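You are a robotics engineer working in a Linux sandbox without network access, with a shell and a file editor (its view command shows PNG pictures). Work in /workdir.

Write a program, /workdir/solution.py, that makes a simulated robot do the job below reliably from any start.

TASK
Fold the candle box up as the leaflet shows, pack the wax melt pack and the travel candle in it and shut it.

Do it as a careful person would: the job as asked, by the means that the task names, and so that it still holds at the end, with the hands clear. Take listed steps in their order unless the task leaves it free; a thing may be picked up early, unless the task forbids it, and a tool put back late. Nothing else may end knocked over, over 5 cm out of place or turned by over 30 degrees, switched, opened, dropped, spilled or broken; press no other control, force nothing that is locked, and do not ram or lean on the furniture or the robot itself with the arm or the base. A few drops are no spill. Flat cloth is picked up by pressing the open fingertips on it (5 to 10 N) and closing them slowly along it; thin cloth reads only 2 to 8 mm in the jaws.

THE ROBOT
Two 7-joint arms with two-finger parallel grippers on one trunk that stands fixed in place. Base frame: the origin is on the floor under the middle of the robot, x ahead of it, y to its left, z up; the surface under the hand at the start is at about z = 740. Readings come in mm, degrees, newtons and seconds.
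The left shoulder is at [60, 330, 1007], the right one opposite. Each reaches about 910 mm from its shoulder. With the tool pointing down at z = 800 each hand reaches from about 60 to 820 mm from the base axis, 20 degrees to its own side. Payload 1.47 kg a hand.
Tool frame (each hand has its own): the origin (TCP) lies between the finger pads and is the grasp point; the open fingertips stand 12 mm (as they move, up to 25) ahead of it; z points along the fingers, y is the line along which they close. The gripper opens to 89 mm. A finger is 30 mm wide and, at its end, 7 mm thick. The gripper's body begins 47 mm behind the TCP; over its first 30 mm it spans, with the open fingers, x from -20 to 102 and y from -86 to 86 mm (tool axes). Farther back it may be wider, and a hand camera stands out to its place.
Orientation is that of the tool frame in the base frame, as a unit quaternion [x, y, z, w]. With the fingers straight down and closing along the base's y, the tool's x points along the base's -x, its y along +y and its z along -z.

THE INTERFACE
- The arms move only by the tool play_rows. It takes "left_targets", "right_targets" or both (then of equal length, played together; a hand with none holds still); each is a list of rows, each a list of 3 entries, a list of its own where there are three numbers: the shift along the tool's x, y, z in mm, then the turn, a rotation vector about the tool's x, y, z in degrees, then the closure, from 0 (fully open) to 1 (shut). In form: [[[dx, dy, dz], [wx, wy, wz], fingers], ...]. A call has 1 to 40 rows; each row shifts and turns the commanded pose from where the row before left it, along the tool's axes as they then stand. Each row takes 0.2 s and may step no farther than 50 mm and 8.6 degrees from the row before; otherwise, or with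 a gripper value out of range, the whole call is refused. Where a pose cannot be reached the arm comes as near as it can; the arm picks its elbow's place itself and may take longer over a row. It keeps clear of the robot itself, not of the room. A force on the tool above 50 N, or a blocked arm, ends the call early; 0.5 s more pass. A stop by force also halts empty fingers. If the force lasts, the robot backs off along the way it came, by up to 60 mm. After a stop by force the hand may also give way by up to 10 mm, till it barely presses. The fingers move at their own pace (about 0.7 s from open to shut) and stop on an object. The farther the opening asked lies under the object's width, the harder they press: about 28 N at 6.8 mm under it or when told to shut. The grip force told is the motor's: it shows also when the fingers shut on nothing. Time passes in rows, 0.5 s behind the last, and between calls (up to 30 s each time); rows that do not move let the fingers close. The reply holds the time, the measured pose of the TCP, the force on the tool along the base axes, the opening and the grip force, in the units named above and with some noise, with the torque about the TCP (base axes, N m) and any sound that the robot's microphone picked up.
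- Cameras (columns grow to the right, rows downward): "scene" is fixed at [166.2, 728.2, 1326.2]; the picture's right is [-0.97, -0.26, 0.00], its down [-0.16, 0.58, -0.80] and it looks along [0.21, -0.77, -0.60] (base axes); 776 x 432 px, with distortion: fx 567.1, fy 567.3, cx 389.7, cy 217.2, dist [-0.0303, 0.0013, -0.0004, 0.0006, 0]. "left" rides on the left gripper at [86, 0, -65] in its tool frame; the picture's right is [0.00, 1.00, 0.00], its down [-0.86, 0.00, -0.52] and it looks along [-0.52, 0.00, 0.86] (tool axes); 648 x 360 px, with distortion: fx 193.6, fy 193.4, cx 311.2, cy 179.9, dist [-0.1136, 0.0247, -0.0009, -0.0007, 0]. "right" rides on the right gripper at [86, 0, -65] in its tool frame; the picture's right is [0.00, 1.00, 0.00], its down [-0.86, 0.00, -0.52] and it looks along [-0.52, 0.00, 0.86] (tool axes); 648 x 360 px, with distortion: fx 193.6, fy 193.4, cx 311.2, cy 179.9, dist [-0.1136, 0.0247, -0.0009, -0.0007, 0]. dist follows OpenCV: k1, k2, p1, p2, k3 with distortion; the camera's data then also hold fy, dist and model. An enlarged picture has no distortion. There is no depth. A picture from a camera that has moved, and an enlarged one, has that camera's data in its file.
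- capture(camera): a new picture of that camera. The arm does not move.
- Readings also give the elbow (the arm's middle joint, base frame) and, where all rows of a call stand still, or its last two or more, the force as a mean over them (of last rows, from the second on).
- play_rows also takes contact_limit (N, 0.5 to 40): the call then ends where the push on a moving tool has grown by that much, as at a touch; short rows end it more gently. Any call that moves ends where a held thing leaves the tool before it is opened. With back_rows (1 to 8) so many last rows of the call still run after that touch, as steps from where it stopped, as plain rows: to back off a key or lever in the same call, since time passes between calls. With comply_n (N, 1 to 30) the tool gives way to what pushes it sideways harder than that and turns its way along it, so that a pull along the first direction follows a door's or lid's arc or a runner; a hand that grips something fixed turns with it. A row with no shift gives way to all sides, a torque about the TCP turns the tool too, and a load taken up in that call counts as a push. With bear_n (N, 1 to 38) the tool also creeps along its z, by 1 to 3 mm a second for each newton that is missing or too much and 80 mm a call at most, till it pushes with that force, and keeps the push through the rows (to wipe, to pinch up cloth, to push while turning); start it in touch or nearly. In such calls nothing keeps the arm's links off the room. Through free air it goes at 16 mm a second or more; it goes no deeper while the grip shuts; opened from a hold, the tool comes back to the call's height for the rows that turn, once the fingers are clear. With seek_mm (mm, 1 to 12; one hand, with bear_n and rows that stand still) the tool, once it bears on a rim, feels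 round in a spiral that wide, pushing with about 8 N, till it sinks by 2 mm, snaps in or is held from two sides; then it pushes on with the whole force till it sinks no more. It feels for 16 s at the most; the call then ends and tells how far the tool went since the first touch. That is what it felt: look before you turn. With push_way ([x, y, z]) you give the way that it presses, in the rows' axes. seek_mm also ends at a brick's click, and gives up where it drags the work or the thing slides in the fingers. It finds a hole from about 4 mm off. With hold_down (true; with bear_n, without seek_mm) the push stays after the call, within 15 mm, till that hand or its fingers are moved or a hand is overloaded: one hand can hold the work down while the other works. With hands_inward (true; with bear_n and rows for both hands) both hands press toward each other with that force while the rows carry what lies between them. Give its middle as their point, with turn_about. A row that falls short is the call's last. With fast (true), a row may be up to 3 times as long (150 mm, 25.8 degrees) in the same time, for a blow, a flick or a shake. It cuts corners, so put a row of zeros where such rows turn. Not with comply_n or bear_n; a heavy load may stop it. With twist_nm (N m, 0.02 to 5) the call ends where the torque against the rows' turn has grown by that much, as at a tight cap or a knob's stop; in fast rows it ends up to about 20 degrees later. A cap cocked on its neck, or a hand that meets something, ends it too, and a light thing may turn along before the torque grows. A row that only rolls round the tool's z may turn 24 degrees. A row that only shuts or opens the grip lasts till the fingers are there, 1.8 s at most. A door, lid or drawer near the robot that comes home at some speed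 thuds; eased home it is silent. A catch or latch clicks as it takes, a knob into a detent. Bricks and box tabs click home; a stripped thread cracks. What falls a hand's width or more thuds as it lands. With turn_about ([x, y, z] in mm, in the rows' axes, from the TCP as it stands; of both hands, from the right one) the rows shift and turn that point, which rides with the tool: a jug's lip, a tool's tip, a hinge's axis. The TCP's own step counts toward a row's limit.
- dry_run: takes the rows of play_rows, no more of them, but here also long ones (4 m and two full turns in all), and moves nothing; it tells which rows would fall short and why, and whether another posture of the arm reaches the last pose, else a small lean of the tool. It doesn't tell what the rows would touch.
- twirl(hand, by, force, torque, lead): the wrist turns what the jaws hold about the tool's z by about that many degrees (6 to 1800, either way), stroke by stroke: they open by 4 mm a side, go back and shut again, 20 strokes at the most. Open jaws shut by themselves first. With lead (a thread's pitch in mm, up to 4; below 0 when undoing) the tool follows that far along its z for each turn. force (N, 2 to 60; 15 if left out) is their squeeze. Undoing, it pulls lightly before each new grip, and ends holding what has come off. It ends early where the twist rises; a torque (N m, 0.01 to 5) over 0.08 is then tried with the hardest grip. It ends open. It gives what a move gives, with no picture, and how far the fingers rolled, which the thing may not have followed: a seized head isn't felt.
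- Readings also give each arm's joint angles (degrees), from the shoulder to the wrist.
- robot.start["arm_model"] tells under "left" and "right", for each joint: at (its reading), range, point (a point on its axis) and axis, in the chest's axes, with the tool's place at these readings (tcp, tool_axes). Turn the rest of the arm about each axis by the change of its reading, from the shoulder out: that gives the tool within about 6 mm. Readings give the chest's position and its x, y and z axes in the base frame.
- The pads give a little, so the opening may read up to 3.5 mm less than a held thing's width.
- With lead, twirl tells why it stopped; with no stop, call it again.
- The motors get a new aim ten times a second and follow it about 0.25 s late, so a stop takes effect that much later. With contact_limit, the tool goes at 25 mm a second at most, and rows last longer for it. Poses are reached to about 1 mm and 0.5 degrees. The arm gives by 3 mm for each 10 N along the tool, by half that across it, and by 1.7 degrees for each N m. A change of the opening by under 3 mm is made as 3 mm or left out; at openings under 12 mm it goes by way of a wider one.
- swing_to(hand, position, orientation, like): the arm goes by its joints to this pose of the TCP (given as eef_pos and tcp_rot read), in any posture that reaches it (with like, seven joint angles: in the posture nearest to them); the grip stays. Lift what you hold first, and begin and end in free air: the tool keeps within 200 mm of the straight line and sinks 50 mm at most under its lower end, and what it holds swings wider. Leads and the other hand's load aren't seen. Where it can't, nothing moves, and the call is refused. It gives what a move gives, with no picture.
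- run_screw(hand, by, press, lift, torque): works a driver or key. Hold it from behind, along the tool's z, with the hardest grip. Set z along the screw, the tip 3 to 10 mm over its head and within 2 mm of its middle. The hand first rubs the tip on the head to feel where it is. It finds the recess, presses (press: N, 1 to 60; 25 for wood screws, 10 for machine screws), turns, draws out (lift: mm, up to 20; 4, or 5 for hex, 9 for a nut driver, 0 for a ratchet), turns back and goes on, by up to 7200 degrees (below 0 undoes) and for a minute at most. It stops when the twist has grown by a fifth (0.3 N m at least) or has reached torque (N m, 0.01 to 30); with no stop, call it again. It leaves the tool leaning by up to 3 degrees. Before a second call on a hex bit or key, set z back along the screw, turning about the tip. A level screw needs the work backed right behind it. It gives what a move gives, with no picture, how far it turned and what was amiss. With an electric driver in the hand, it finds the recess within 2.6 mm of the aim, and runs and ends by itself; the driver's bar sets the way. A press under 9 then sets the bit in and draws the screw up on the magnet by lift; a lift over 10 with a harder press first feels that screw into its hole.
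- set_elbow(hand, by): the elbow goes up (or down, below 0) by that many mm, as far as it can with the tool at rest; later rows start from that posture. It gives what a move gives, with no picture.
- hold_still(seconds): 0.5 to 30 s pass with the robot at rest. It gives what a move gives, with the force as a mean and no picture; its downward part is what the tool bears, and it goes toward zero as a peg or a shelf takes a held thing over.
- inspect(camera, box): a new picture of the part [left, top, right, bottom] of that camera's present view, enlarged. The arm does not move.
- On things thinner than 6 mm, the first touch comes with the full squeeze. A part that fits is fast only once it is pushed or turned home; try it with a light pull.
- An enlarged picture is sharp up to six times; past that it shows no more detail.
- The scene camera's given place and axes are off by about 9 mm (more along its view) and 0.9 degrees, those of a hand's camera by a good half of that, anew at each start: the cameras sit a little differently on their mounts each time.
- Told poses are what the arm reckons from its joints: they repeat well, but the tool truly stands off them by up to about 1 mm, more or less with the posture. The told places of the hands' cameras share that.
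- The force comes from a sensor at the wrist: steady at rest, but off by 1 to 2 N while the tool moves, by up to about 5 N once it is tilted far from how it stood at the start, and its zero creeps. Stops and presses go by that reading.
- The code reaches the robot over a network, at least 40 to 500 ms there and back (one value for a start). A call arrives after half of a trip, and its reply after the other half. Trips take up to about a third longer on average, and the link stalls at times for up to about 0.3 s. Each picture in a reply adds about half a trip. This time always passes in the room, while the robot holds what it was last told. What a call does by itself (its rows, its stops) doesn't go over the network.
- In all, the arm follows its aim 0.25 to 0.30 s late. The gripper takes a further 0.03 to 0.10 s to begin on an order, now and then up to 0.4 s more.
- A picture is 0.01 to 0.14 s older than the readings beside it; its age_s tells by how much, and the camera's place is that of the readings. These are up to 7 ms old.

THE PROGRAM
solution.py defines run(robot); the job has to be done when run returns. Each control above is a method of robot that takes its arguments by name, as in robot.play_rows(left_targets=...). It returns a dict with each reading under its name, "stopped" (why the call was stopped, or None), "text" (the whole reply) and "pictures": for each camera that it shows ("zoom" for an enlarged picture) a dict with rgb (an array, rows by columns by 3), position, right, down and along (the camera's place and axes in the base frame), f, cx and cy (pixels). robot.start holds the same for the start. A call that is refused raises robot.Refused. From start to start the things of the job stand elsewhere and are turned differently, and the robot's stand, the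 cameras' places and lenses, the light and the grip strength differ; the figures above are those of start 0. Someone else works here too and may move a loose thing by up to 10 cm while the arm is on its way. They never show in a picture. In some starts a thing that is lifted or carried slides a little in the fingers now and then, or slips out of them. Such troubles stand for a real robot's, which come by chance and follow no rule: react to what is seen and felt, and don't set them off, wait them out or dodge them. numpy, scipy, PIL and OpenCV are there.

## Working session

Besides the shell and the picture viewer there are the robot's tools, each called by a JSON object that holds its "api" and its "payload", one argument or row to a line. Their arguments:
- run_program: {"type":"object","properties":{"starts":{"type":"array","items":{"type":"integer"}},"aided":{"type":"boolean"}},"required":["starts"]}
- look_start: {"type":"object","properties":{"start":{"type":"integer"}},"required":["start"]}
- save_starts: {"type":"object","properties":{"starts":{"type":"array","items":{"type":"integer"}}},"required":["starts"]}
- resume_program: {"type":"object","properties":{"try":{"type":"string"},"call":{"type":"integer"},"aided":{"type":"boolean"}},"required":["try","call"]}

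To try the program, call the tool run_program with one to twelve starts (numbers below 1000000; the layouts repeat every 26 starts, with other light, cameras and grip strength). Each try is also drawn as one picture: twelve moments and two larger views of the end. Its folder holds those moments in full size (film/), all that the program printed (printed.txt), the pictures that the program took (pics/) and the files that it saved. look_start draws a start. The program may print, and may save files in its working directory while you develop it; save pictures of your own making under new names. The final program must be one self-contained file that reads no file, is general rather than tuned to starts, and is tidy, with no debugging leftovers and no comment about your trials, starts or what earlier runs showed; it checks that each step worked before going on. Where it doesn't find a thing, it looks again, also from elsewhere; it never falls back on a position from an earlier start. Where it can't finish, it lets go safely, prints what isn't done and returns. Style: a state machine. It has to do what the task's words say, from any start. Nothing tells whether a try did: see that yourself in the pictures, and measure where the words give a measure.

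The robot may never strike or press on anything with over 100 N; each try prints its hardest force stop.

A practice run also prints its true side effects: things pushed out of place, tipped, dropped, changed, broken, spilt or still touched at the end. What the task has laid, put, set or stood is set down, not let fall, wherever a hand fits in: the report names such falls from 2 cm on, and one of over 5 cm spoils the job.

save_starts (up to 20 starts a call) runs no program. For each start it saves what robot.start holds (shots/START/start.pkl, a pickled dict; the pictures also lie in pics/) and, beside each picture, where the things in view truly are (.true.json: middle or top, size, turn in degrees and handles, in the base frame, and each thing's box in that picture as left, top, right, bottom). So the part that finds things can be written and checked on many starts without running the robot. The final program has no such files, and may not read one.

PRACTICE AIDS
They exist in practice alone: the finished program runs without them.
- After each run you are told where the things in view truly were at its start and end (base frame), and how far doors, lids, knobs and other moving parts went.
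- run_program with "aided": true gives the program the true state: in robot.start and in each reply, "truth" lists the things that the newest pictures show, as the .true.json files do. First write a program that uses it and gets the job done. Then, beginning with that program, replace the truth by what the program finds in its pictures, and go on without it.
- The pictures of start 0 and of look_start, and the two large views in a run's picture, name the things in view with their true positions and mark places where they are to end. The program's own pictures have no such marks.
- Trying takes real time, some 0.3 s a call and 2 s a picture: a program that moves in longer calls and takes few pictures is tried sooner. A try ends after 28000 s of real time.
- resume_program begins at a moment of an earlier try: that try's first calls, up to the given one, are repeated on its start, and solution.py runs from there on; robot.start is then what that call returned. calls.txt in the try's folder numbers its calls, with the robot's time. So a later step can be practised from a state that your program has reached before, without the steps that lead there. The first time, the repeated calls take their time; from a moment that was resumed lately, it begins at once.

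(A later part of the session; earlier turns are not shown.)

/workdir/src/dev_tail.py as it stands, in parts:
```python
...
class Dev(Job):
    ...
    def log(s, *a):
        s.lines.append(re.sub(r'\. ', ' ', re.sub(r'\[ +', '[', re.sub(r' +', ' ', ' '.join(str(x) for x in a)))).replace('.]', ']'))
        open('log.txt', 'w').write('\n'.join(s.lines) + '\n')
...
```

{"api": "run_program", "payload": {
  "starts": [0,2,5,16,19,20],
  "aided": true
}}

```text
start 0: the program ran to its end; ended at 120 s after 82 calls; force stops 0; side effects: none; picture: runs/054_start0/film.png
truly, at the start (base frame, mm): candle box middle [325.0, 135.0, 741.0], turned -172.0 degrees; wax melt pack middle [508.0, -74.0, 752.0], turned -130.0 degrees; candle box inside top [325.0, 134.0, 743.0], turned -172.0 degrees; travel candle middle [535.0, 172.0, 754.0], turned -81.0 degrees; candle box left lid wing middle [426.0, -17.0, 741.0], turned to 0.0 degrees (shut 90.0, open 0.0); candle box left back ear middle [424.0, 65.0, 741.0], turned to 0.0 degrees (shut 90.0, open 0.0); candle box lid middle [347.0, -25.0, 741.0], turned to -0.0 degrees (shut 90.0, open 0.0); candle box lid flap middle [358.0, -99.0, 741.0], turned to 0.0 degrees (shut 90.0, open 0.0); box leaflet middle [688.0, 72.0, 873.0], turned -91.0 degrees; candle box back wall middle [337.0, 52.0, 741.0], turned to -0.0 degrees (shut 90.0, open 0.0); candle box left side middle [413.0, 148.0, 741.0], turned to -0.0 degrees (shut 90.0, open 0.0); candle box right lid wing middle [270.0, -39.0, 741.0], turned to 0.0 degrees (shut 90.0, open 0.0); candle box left front ear middle [401.0, 232.0, 741.0], turned to -0.0 degrees (shut 90.0, open 0.0); candle box right back ear middle [249.0, 41.0, 741.0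], turned to 0.0 degrees (shut 90.0, open 0.0); candle box wall top middle [310.0, 241.0, 741.0], turned to 0.0 degrees (shut 90.0, open 0.0); candle box inner wall middle [307.0, 263.0, 741.0], turned to 0.0 degrees (shut 90.0, open 0.0)
truly, at the end (base frame, mm): candle box middle [337.0, 100.0, 742.0], turned 180.0 degrees; wax melt pack middle [508.0, -74.0, 752.0], turned -130.0 degrees; candle box inside top [337.0, 99.0, 743.0], turned 180.0 degrees; travel candle middle [535.0, 172.0, 754.0], turned -81.0 degrees; candle box right side middle [262.0, 101.0, 760.0], turned to 73.9 degrees (shut 90.0, open 0.0); candle box right back ear middle [262.0, 18.0, 760.0], turned to 0.9 degrees (shut 90.0, open 0.0); candle box right front ear middle [263.0, 186.0, 760.0], turned to -0.1 degrees (shut 90.0, open 0.0); candle box back wall middle [336.0, 16.0, 742.0], turned to -0.0 degrees (shut 90.0, open 0.0); candle box front wall middle [337.0, 184.0, 742.0], turned to 0.5 degrees (shut 90.0, open 0.0); candle box wall top middle [337.0, 207.0, 742.0], turned to -0.0 degrees (shut 90.0, open 0.0); candle box right lid wing middle [257.0, -64.0, 742.0], turned to 1.4 degrees (shut 90.0, open 0.0); candle box inner wall middle [337.0, 229.0, 742.0], turned to -0.0 degrees (shut 90.0, open 0.0); candle box left side middle [425.0, 100.0, 742.0], turned to 1.1 degrees (shut 90.0, open 0.0); candle box lid middle [336.0, -62.0, 742.0], turned to 0.0 degrees (shut 90.0, open 0.0); candle box left back ear middle [425.0, 17.0, 742.0], turned to -0.0 degrees (shut 90.0, open 0.0); candle box left front ear middle [425.0, 185.0, 742.0], turned to -0.0 degrees (shut 90.0, open 0.0)
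truly, parts that move: candle box left lid wing turns from 90 (shut) to 0 (open) degrees: 0 at the start, 0 to 0 on the way, -0 at the end; candle box left back ear turns from 90 (shut) to 0 (open) degrees: 0 at the start, 0 to 0 on the way, -0 at the end; candle box lid turns from 90 (shut) to 0 (open) degrees: -0 at the start, -0 to 1.1 on the way, 0 at the end; candle box lid flap turns from 90 (shut) to 0 (open) degrees: 0 at the start, 0 to 0 on the way, 0 at the end; candle box back wall turns from 90 (shut) to 0 (open) degrees: -0 at the start, -0.1 to 9.6 on the way, -0 at the end; candle box left side turns from 90 (shut) to 0 (open) degrees: -0 at the start, -0 to 6 on the way, 1.1 at the end; candle box right lid wing turns from 90 (shut) to 0 (open) degrees: 0 at the start, 0 to 2.7 on the way, 1.4 at the end; candle box left front ear turns from 90 (shut) to 0 (open) degrees: -0 at the start, -0 to -0 on the way, -0 at the end
crease_far_side: the box was not to be made out.
crease_far_side: the box was not to be made out.
Not done: crease far side and the steps after it.

start 2: the program ran to its end; ended at 56 s after 52 calls; force stops 0; side effects: none; picture: runs/054_start2/film.png
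truly, at the start (base frame, mm): candle box middle [404.0, 38.0, 742.0], turned 15.0 degrees; wax melt pack middle [552.0, -231.0, 752.0], turned 91.0 degrees; candle box inside top [404.0, 40.0, 743.0], turned 15.0 degrees; travel candle middle [553.0, 74.0, 754.0], turned -53.0 degrees; candle box right lid wing middle [437.0, 218.0, 743.0], turned to -0.0 degrees (shut 90.0, open 0.0); candle box right back ear middle [468.0, 141.0, 742.0], turned to -0.0 degrees (shut 90.0, open 0.0); candle box lid middle [362.0, 195.0, 743.0], turned to 0.2 degrees (shut 90.0, open 0.0); candle box back wall middle [382.0, 119.0, 742.0], turned to 0.4 degrees (shut 90.0, open 0.0); yellow t-shirt middle [390.0, 336.0, 768.0], its own corners (two of the hem, then the upper outer ends) [[327.0, 354.0, 742.0], [356.0, 267.0, 741.0], [386.0, 240.0, 741.0], [346.0, 418.0, 741.0]], the middle of its top edge [490.0, 315.0, 742.0], 21% lying open; candle box right side middle [490.0, 61.0, 742.0], turned to -0.0 degrees (shut 90.0, open 0.0); candle box lid flap middle [343.0, 266.0, 744.0], turned to -0.0 degrees (shut 90.0, open 0.0); candle box left front ear middle [341.0, -67.0, 742.0], turned to 0.1 degrees (shut 90.0, open 0.0); candle box inner wall middle [438.0, -87.0, 742.0], turned to 0.0 degrees (shut 90.0, open 0.0); candle box wall top middle [432.0, -65.0, 742.0], turned to 0.0 degrees (shut 90.0, open 0.0); candle box front wall middle [426.0, -43.0, 742.0], turned to 0.1 degrees (shut 90.0, open 0.0); candle box left lid wing middle [285.0, 177.0, 743.0], turned to -0.0 degrees (shut 90.0, open 0.0)
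truly, at the end (base frame, mm): candle box middle [403.0, 36.0, 747.0], turned 16.0 degrees; wax melt pack middle [552.0, -231.0, 752.0], turned 91.0 degrees; candle box inside top [403.0, 37.0, 748.0], turned 16.0 degrees; travel candle middle [553.0, 74.0, 754.0], turned -53.0 degrees; candle box right side middle [488.0, 61.0, 751.0], turned to 1.2 degrees (shut 90.0, open 0.0); candle box left side middle [318.0, 11.0, 747.0], turned to 12.0 degrees (shut 90.0, open 0.0); candle box right back ear middle [464.0, 140.0, 754.0], turned to 0.0 degrees (shut 90.0, open 0.0); candle box back wall middle [379.0, 116.0, 750.0], turned to 2.3 degrees (shut 90.0, open 0.0); candle box left back ear middle [295.0, 91.0, 750.0], turned to 0.9 degrees (shut 90.0, open 0.0); candle box right front ear middle [512.0, -21.0, 748.0], turned to 0.0 degrees (shut 90.0, open 0.0); candle box front wall middle [427.0, -44.0, 745.0], turned to 1.3 degrees (shut 90.0, open 0.0); candle box left front ear middle [342.0, -70.0, 745.0], turned to 0.6 degrees (shut 90.0, open 0.0); candle box right lid wing middle [432.0, 216.0, 762.0], turned to -0.0 degrees (shut 90.0, open 0.0); candle box wall top middle [433.0, -66.0, 744.0], turned to 0.0 degrees (shut 90.0, open 0.0); candle box lid middle [357.0, 191.0, 759.0], turned to 2.5 degrees (shut 90.0, open 0.0); candle box inner wall middle [439.0, -88.0, 744.0], turned to 0.0 degrees (shut 90.0, open 0.0)
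truly, parts that move: candle box right lid wing turns from 90 (shut) to 0 (open) degrees: -0 at the start, -0 to -0 on the way, -0 at the end; candle box right back ear turns from 90 (shut) to 0 (open) degrees: -0 at the start, -0 to -0 on the way, 0 at the end; candle box lid turns from 90 (shut) to 0 (open) degrees: 0.2 at the start, 0.2 to 2.5 on the way, 2.5 at the end; candle box back wall turns from 90 (shut) to 0 (open) degrees: 0.4 at the start, 0.4 to 9.4 on the way, 2.3 at the end; candle box right side turns from 90 (shut) to 0 (open) degrees: -0 at the start, -0 to 7.2 on the way, 1.2 at the end; candle box lid flap turns from 90 (shut) to 0 (open) degrees: -0 at the start, -0 to -0 on the way, -0 at the end; candle box left front ear turns from 90 (shut) to 0 (open) degrees: 0.1 at the start, 0.1 to 0.6 on the way, 0.6 at the end; candle box inner wall turns from 90 (shut) to 0 (open) degrees: 0 at the start, 0 to 0 on the way, 0 at the end
fold_near_side: the box was not to be made out.
fold_near_side: the box was not to be made out.
Not done: fold near side and the steps after it.

start 5: the program ran to its end; ended at 310 s after 173 calls; force stops 1, the hardest at 50 N; side effects: none; picture: runs/054_start5/film.png
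truly, at the start (base frame, mm): candle box middle [420.0, 140.0, 742.0], turned -152.0 degrees; wax melt pack middle [593.0, -189.0, 752.0], turned -172.0 degrees; candle box inside top [421.0, 138.0, 744.0], turned -152.0 degrees; travel candle middle [591.0, 170.0, 754.0], turned -70.0 degrees; candle box right lid wing middle [429.0, -43.0, 742.0], turned to 0.0 degrees (shut 90.0, open 0.0); towel middle [419.0, -311.0, 759.0], its own corners [[326.0, -314.0, 741.0], [409.0, -355.0, 741.0], [543.0, -332.0, 741.0], [490.0, -306.0, 772.0]], 20% lying open; candle box lid flap middle [532.0, -68.0, 742.0], turned to -0.0 degrees (shut 90.0, open 0.0); candle box front wall middle [380.0, 213.0, 743.0], turned to 0.2 degrees (shut 90.0, open 0.0); candle box wall top middle [369.0, 233.0, 743.0], turned to 0.0 degrees (shut 90.0, open 0.0); candle box inner wall middle [358.0, 253.0, 743.0], turned to 0.0 degrees (shut 90.0, open 0.0); candle box left front ear middle [457.0, 256.0, 743.0], turned to -0.0 degrees (shut 90.0, open 0.0); candle box left side middle [498.0, 182.0, 742.0], turned to -0.0 degrees (shut 90.0, open 0.0); candle box lid middle [497.0, -3.0, 742.0], turned to 0.2 degrees (shut 90.0, open 0.0); yellow t-shirt middle [390.0, 386.0, 768.0], its own corners (two of the hem, then the upper outer ends) [[327.0, 404.0, 742.0], [356.0, 317.0, 742.0], [386.0, 291.0, 741.0], [346.0, 468.0, 741.0]], the middle of its top edge [490.0, 365.0, 742.0], 20% lying open; candle box right front ear middle [302.0, 172.0, 743.0], turned to -0.0 degrees (shut 90.0, open 0.0); candle box right back ear middle [382.0, 25.0, 742.0], turned to 0.3 degrees (shut 90.0, open 0.0)
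truly, at the end (base frame, mm): candle box middle [405.0, 101.0, 742.0], turned -175.0 degrees; wax melt pack middle [593.0, -189.0, 752.0], turned -172.0 degrees; candle box inside top [406.0, 99.0, 743.0], turned -175.0 degrees; travel candle middle [591.0, 170.0, 754.0], turned -70.0 degrees; candle box inner wall middle [399.0, 172.0, 788.0], turned to 68.1 degrees (shut 90.0, open 0.0); candle box wall top middle [398.0, 189.0, 776.0], turned to 32.6 degrees (shut 90.0, open 0.0); candle box right front ear middle [349.0, 160.0, 767.0], turned to 83.0 degrees (shut 90.0, open 0.0); candle box front wall middle [399.0, 177.0, 757.0], turned to 52.5 degrees (shut 90.0, open 0.0); candle box left front ear middle [450.0, 168.0, 766.0], turned to 82.7 degrees (shut 90.0, open 0.0); candle box right back ear middle [357.0, 32.0, 766.0], turned to 79.4 degrees (shut 90.0, open 0.0); yellow t-shirt middle [397.0, 363.0, 765.0], its own corners (two of the hem, then the upper outer ends) [[330.0, 401.0, 742.0], [350.0, 305.0, 742.0], [444.0, 224.0, 743.0], [356.0, 465.0, 741.0]], the middle of its top edge [494.0, 355.0, 742.0], 24% lying open; candle box right side middle [331.0, 95.0, 760.0], turned to 73.5 degrees (shut 90.0, open 0.0); candle box left back ear middle [462.0, 42.0, 765.0], turned to 82.3 degrees (shut 90.0, open 0.0); candle box left side middle [478.0, 107.0, 761.0], turned to 77.4 degrees (shut 90.0, open 0.0); candle box back wall middle [412.0, 17.0, 742.0], turned to -0.0 degrees (shut 90.0, open 0.0); candle box right lid wing middle [341.0, -70.0, 742.0], turned to 1.4 degrees (shut 90.0, open 0.0)
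truly, parts that move: candle box right lid wing turns from 90 (shut) to 0 (open) degrees: 0 at the start, 0 to 2.7 on the way, 1.4 at the end; candle box lid flap turns from 90 (shut) to 0 (open) degrees: -0 at the start, -0 to -0 on the way, 0 at the end; candle box front wall turns from 90 (shut) to 0 (open) degrees: 0.2 at the start, -0.6 to 91.6 on the way, 52.5 at the end; candle box wall top turns from 90 (shut) to 0 (open) degrees: 0 at the start, -0.8 to 61.8 on the way, 32.6 at the end; candle box inner wall turns from 90 (shut) to 0 (open) degrees: 0 at the start, 0 to 121.8 on the way, 68.1 at the end; candle box left front ear turns from 90 (shut) to 0 (open) degrees: -0 at the start, -0.4 to 141.7 on the way, 82.7 at the end; candle box left side turns from 90 (shut) to 0 (open) degrees: -0 at the start, -0.1 to 130.8 on the way, 77.4 at the end; candle box lid turns from 90 (shut) to 0 (open) degrees: 0.2 at the start, 0 to 11.8 on the way, 0 at the end
crease_far_side: the box was not to be made out.
fold_front_wall: stopped in row 1 (left hand): the force on the tool passed its limit at 50 N (the readings are from after the stop); the commanded pose is now the measured one.
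fold_front_wall: the box was not to be made out.
Not done: fold front wall and the steps after it.

start 16: the program ran to its end; ended at 130 s after 83 calls; force stops 0; side effects: none; picture: runs/054_start16/film.png
truly, at the start (base frame, mm): candle box middle [500.0, 71.0, 741.0], turned 168.0 degrees; wax melt pack middle [688.0, -126.0, 752.0], turned 0.0 degrees; candle box inside top [500.0, 70.0, 743.0], turned 168.0 degrees; travel candle middle [683.0, 164.0, 754.0], turned -92.0 degrees; candle box lid middle [466.0, -87.0, 741.0], turned to -0.0 degrees (shut 90.0, open 0.0); candle box lid flap middle [450.0, -160.0, 741.0], turned to 0.0 degrees (shut 90.0, open 0.0); candle box right lid wing middle [388.0, -73.0, 741.0], turned to 0.0 degrees (shut 90.0, open 0.0); candle box left lid wing middle [542.0, -107.0, 741.0], turned to 0.0 degrees (shut 90.0, open 0.0); candle box back wall middle [482.0, -11.0, 741.0], turned to -0.0 degrees (shut 90.0, open 0.0); candle box right back ear middle [396.0, 9.0, 741.0], turned to 0.0 degrees (shut 90.0, open 0.0); candle box left back ear middle [569.0, -29.0, 741.0], turned to 0.0 degrees (shut 90.0, open 0.0); towel middle [519.0, -311.0, 759.0], its own corners [[425.0, -314.0, 741.0], [509.0, -355.0, 741.0], [643.0, -332.0, 741.0], [590.0, -306.0, 772.0]], 20% lying open; candle box right front ear middle [432.0, 173.0, 741.0], turned to -0.0 degrees (shut 90.0, open 0.0); candle box right side middle [413.0, 90.0, 741.0], turned to 0.0 degrees (shut 90.0, open 0.0); candle box left side middle [587.0, 52.0, 741.0], turned to -0.0 degrees (shut 90.0, open 0.0); yellow t-shirt middle [490.0, 386.0, 768.0], its own corners (two of the hem, then the upper outer ends) [[427.0, 404.0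, 742.0], [456.0, 317.0, 742.0], [486.0, 290.0, 741.0], [446.0, 468.0, 741.0]], the middle of its top edge [590.0, 365.0, 742.0], 20% lying open
truly, at the end (base frame, mm): candle box middle [437.0, 57.0, 742.0], turned -180.0 degrees; wax melt pack middle [688.0, -126.0, 752.0], turned 0.0 degrees; candle box inside top [437.0, 55.0, 743.0], turned -180.0 degrees; travel candle middle [683.0, 164.0, 754.0], turned -92.0 degrees; candle box right side middle [363.0, 56.0, 760.0], turned to 73.3 degrees (shut 90.0, open 0.0); candle box left side middle [526.0, 58.0, 742.0], turned to -0.0 degrees (shut 90.0, open 0.0); candle box right back ear middle [364.0, -27.0, 760.0], turned to 0.9 degrees (shut 90.0, open 0.0); candle box left front ear middle [525.0, 143.0, 742.0], turned to 0.1 degrees (shut 90.0, open 0.0); candle box right front ear middle [362.0, 141.0, 760.0], turned to -0.0 degrees (shut 90.0, open 0.0); candle box left back ear middle [526.0, -25.0, 742.0], turned to 0.1 degrees (shut 90.0, open 0.0); candle box back wall middle [438.0, -27.0, 742.0], turned to -0.0 degrees (shut 90.0, open 0.0); candle box front wall middle [437.0, 141.0, 742.0], turned to 0.7 degrees (shut 90.0, open 0.0); candle box wall top middle [436.0, 164.0, 742.0], turned to -0.0 degrees (shut 90.0, open 0.0); candle box inner wall middle [436.0, 186.0, 742.0], turned to -0.0 degrees (shut 90.0, open 0.0); candle box right lid wing middle [360.0, -108.0, 742.0], turned to 1.4 degrees (shut 90.0, open 0.0); candle box lid middle [438.0, -105.0, 742.0], turned to 0.0 degrees (shut 90.0, open 0.0)
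truly, parts that move: candle box lid turns from 90 (shut) to 0 (open) degrees: -0 at the start, -0 to 1.1 on the way, 0 at the end; candle box lid flap turns from 90 (shut) to 0 (open) degrees: 0 at the start, 0 to 0 on the way, 0 at the end; candle box right lid wing turns from 90 (shut) to 0 (open) degrees: 0 at the start, 0 to 2.7 on the way, 1.4 at the end; candle box left lid wing turns from 90 (shut) to 0 (open) degrees: 0 at the start, 0 to 0 on the way, -0 at the end; candle box back wall turns from 90 (shut) to 0 (open) degrees: -0 at the start, -0 to 9.7 on the way, -0 at the end; candle box right back ear turns from 90 (shut) to 0 (open) degrees: 0 at the start, 0 to 0.9 on the way, 0.9 at the end; candle box left back ear turns from 90 (shut) to 0 (open) degrees: 0 at the start, 0 to 0.1 on the way, 0.1 at the end; candle box right front ear turns from 90 (shut) to 0 (open) degrees: -0 at the start, -0 to 0.1 on the way, -0 at the end
crease_far_side: the box was not to be made out.
crease_far_side: the box was not to be made out.
Not done: crease far side and the steps after it.

start 19: the program ran to its end; ended at 329 s after 187 calls; force stops 0; side effects: none; picture: runs/054_start19/film.png
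truly, at the start (base frame, mm): candle box middle [326.0, 112.0, 741.0], turned -146.0 degrees; wax melt pack middle [523.0, -121.0, 752.0], turned -86.0 degrees; candle box inside top [327.0, 111.0, 743.0], turned -146.0 degrees; travel candle middle [533.0, 144.0, 754.0], turned -88.0 degrees; candle box lid flap middle [457.0, -84.0, 741.0], turned to 0.0 degrees (shut 90.0, open 0.0); yellow t-shirt middle [340.0, 386.0, 768.0], its own corners (two of the hem, then the upper outer ends) [[277.0, 404.0, 742.0], [306.0, 317.0, 742.0], [336.0, 290.0, 741.0], [296.0, 468.0, 741.0]], the middle of its top edge [440.0, 365.0, 742.0], 20% lying open; folded yellow t-shirt middle [620.0, 377.0, 771.0], turned -89.0 degrees; candle box lid middle [416.0, -23.0, 741.0], turned to -0.0 degrees (shut 90.0, open 0.0); candle box right lid wing middle [352.0, -68.0, 741.0], turned to 0.0 degrees (shut 90.0, open 0.0); candle box left front ear middle [352.0, 232.0, 741.0], turned to -0.0 degrees (shut 90.0, open 0.0); candle box left lid wing middle [483.0, 19.0, 741.0], turned to 0.0 degrees (shut 90.0, open 0.0); folded yellow t-shirt middle [630.0, 381.0, 750.0], turned -91.0 degrees; candle box left side middle [399.0, 162.0, 741.0], turned to -0.0 degrees (shut 90.0, open 0.0); candle box back wall middle [372.0, 43.0, 741.0], turned to -0.0 degrees (shut 90.0, open 0.0); box leaflet middle [693.0, 10.0, 873.0], turned -89.0 degrees; candle box right back ear middle [298.0, -6.0, 741.0], turned to 0.0 degrees (shut 90.0, open 0.0)
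truly, at the end (base frame, mm): candle box middle [351.0, 101.0, 742.0], turned 169.0 degrees; wax melt pack middle [527.0, -133.0, 752.0], turned -70.0 degrees; candle box inside top [351.0, 99.0, 743.0], turned 169.0 degrees; travel candle middle [533.0, 144.0, 754.0], turned -88.0 degrees; candle box inner wall middle [364.0, 170.0, 787.0], turned to 68.8 degrees (shut 90.0, open 0.0); candle box right front ear middle [314.0, 172.0, 766.0], turned to 83.1 degrees (shut 90.0, open 0.0); candle box right side middle [279.0, 114.0, 761.0], turned to 76.2 degrees (shut 90.0, open 0.0); candle box left front ear middle [413.0, 154.0, 767.0], turned to 82.8 degrees (shut 90.0, open 0.0); candle box right back ear middle [288.0, 48.0, 766.0], turned to 82.2 degrees (shut 90.0, open 0.0); candle box front wall middle [365.0, 175.0, 757.0], turned to 52.5 degrees (shut 90.0, open 0.0); candle box left back ear middle [391.0, 28.0, 766.0], turned to 82.0 degrees (shut 90.0, open 0.0); candle box left side middle [424.0, 87.0, 760.0], turned to 74.6 degrees (shut 90.0, open 0.0); candle box back wall middle [335.0, 18.0, 742.0], turned to -0.0 degrees (shut 90.0, open 0.0); candle box lid middle [321.0, -59.0, 742.0], turned to -0.0 degrees (shut 90.0, open 0.0); candle box right lid wing middle [243.0, -47.0, 742.0], turned to 1.2 degrees (shut 90.0, open 0.0); candle box left lid wing middle [398.0, -76.0, 742.0], turned to 1.4 degrees (shut 90.0, open 0.0)
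truly, parts that move: candle box lid flap turns from 90 (shut) to 0 (open) degrees: 0 at the start, 0 to 0 on the way, 0 at the end; candle box lid turns from 90 (shut) to 0 (open) degrees: -0 at the start, -0 to 10.3 on the way, -0 at the end; candle box right lid wing turns from 90 (shut) to 0 (open) degrees: 0 at the start, 0 to 2.6 on the way, 1.2 at the end; candle box left front ear turns from 90 (shut) to 0 (open) degrees: -0 at the start, -0 to 142.1 on the way, 82.8 at the end; candle box left lid wing turns from 90 (shut) to 0 (open) degrees: 0 at the start, 0 to 1.5 on the way, 1.4 at the end; candle box left side turns from 90 (shut) to 0 (open) degrees: -0 at the start, -0 to 126.2 on the way, 74.6 at the end; candle box back wall turns from 90 (shut) to 0 (open) degrees: -0 at the start, -0.3 to 9.4 on the way, -0 at the end; candle box right back ear turns from 90 (shut) to 0 (open) degrees: 0 at the start, 0 to 142.7 on the way, 82.2 at the end
crease_far_side: a pose was out of reach.
The right hand could not draw back fully: a pose was out of reach.
crease_lid: the box was not to be made out.
crease_lid: the box was not to be made out.
Not done: crease lid and the steps after it.

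start 20: the program ran to its end; ended at 92 s after 57 calls; force stops 0; side effects: none; picture: runs/054_start20/film.png
truly, at the start (base frame, mm): candle box middle [422.0, 12.0, 741.0], turned 5.0 degrees; wax melt pack middle [611.0, -189.0, 752.0], turned -74.0 degrees; candle box inside top [422.0, 14.0, 743.0], turned 5.0 degrees; travel candle middle [589.0, 127.0, 754.0], turned -82.0 degrees; candle box inner wall middle [434.0, -117.0, 741.0], turned to 0.0 degrees (shut 90.0, open 0.0); candle box wall top middle [432.0, -94.0, 741.0], turned to -0.0 degrees (shut 90.0, open 0.0); candle box front wall middle [430.0, -72.0, 741.0], turned to -0.0 degrees (shut 90.0, open 0.0); candle box lid middle [407.0, 173.0, 741.0], turned to 0.0 degrees (shut 90.0, open 0.0); candle box back wall middle [414.0, 95.0, 741.0], turned to -0.0 degrees (shut 90.0, open 0.0); candle box right front ear middle [518.0, -64.0, 741.0], turned to -0.0 degrees (shut 90.0, open 0.0); candle box right lid wing middle [485.0, 183.0, 741.0], turned to 0.0 degrees (shut 90.0, open 0.0); candle box left front ear middle [342.0, -81.0, 741.0], turned to -0.0 degrees (shut 90.0, open 0.0); candle box right back ear middle [502.0, 103.0, 741.0], turned to 0.0 degrees (shut 90.0, open 0.0); towel middle [469.0, -311.0, 759.0], its own corners [[376.0, -314.0, 741.0], [459.0, -355.0, 741.0], [593.0, -332.0, 741.0], [540.0, -306.0, 772.0]], 20% lying open; candle box lid flap middle [400.0, 247.0, 741.0], turned to 0.0 degrees (shut 90.0, open 0.0); candle box left lid wing middle [328.0, 169.0, 741.0], turned to 0.0 degrees (shut 90.0, open 0.0)
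truly, at the end (base frame, mm): candle box middle [426.0, 11.0, 742.0], turned 5.0 degrees; wax melt pack middle [611.0, -189.0, 752.0], turned -74.0 degrees; candle box inside top [426.0, 13.0, 743.0], turned 5.0 degrees; travel candle middle [589.0, 127.0, 754.0], turned -82.0 degrees; candle box left side middle [351.0, 4.0, 760.0], turned to 71.8 degrees (shut 90.0, open 0.0); candle box right side middle [514.0, 19.0, 742.0], turned to 1.2 degrees (shut 90.0, open 0.0); candle box left back ear middle [344.0, 87.0, 760.0], turned to 0.2 degrees (shut 90.0, open 0.0); candle box left front ear middle [359.0, -80.0, 760.0], turned to 0.1 degrees (shut 90.0, open 0.0); candle box right back ear middle [506.0, 102.0, 742.0], turned to -0.0 degrees (shut 90.0, open 0.0); candle box back wall middle [418.0, 95.0, 742.0], turned to 0.0 degrees (shut 90.0, open 0.0); candle box right front ear middle [521.0, -65.0, 742.0], turned to -0.0 degrees (shut 90.0, open 0.0); candle box front wall middle [433.0, -72.0, 742.0], turned to 0.8 degrees (shut 90.0, open 0.0); candle box wall top middle [435.0, -95.0, 742.0], turned to -0.0 degrees (shut 90.0, open 0.0); candle box inner wall middle [437.0, -118.0, 742.0], turned to -0.0 degrees (shut 90.0, open 0.0); candle box right lid wing middle [489.0, 182.0, 742.0], turned to -0.0 degrees (shut 90.0, open 0.0); candle box lid middle [411.0, 173.0, 742.0], turned to -0.0 degrees (shut 90.0, open 0.0)
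truly, parts that move: candle box inner wall turns from 90 (shut) to 0 (open) degrees: 0 at the start, 0 to 0 on the way, -0 at the end; candle box wall top turns from 90 (shut) to 0 (open) degrees: -0 at the start, -0 to -0 on the way, -0 at the end; candle box front wall turns from 90 (shut) to 0 (open) degrees: -0 at the start, -0 to 4.1 on the way, 0.8 at the end; candle box lid turns from 90 (shut) to 0 (open) degrees: 0 at the start, 0 to 1.1 on the way, -0 at the end; candle box back wall turns from 90 (shut) to 0 (open) degrees: -0 at the start, -0 to 9.5 on the way, 0 at the end; candle box right front ear turns from 90 (shut) to 0 (open) degrees: -0 at the start, -0 to -0 on the way, -0 at the end; candle box right lid wing turns from 90 (shut) to 0 (open) degrees: 0 at the start, 0 to 0 on the way, -0 at the end; candle box left front ear turns from 90 (shut) to 0 (open) degrees: -0 at the start, -0 to 0.2 on the way, 0.1 at the end
crease_far_side: swing_to was refused: it found no way there; nothing moved.
crease_far_side: swing_to was refused: it found no way there; nothing moved.
Not done: crease far side and the steps after it.
```

```bash
cd /workdir; cat > dev/brief.sh <<'E'
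# brief.sh RUN : states, failures, ends
for d in /workdir/runs/$1_*; do echo "$(basename $d): $(grep -E '^==|FAILED|^end|Error|wall clock' $d/log.txt | sed -E 's/^== //; s/ t[0-9]+ real[0-9]+//; s/^end (real[0-9]+).*/\1/; s/fold_//; s/crease_/c_/; s/_side//' | tr '\n' ' ' | cut -c1-${2:-900})"; done
E
sh dev/brief.sh 054
```

```text
054_start0: wall clock 07:30:15 survey #0 c_near #6 near #24 c_far #43 FAILED the box was not to be made out c_far #63 FAILED the box was not to be made out real286 
054_start16: wall clock 07:30:15 survey #0 c_near #6 near #22 c_far #38 FAILED the box was not to be made out c_far #61 FAILED the box was not to be made out real306 
054_start19: wall clock 07:30:30 survey #0 c_near #6 near #24 c_far #40 FAILED a pose was out of reach c_far #59 far #77 front_ears #92 back_ears #110 front_wall #128 c_lid #159 FAILED the box was not to be made out c_lid #174 FAILED the box was not to be made out real799 
054_start2: wall clock 07:30:14 survey #0 c_near #6 near #26 FAILED the box was not to be made out near #39 FAILED the box was not to be made out real259 
054_start20: wall clock 07:30:14 survey #0 c_near #6 near #27 c_far #43 FAILED swing_to was refused: it found no way there; nothing moved c_far #49 FAILED swing_to was refused: it found no way there; nothing moved real187 
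054_start5: wall clock 07:30:32 survey #0 c_near #6 near #23 c_far #42 FAILED the box was not to be made out c_far #65 far #83 front_ears #98 back_ears #116 front_wall #134 FAILED stopped in row 1 (left hand): the force on the tool passed its limit at 50 N (the readings are from after the stop); the commanded pose is now the measured one front_wall #160 FAILED the box was not to be made out real1236 
```

```bash
cd /workdir; wc -l src/*.py; ls dev
```

```text
  137 src/dev_tail.py
   77 src/fake.py
  318 src/p1_base.py
  369 src/p2_vision.py
  755 src/p3_job.py
 1656 total
__pycache__
allfake.sh
brief.sh
cam.py
core.py
ed.py
ev.py
last.sh
lib.py
lid.py
lv.py
sheet.py
shut.py
trueposes.pkl
```

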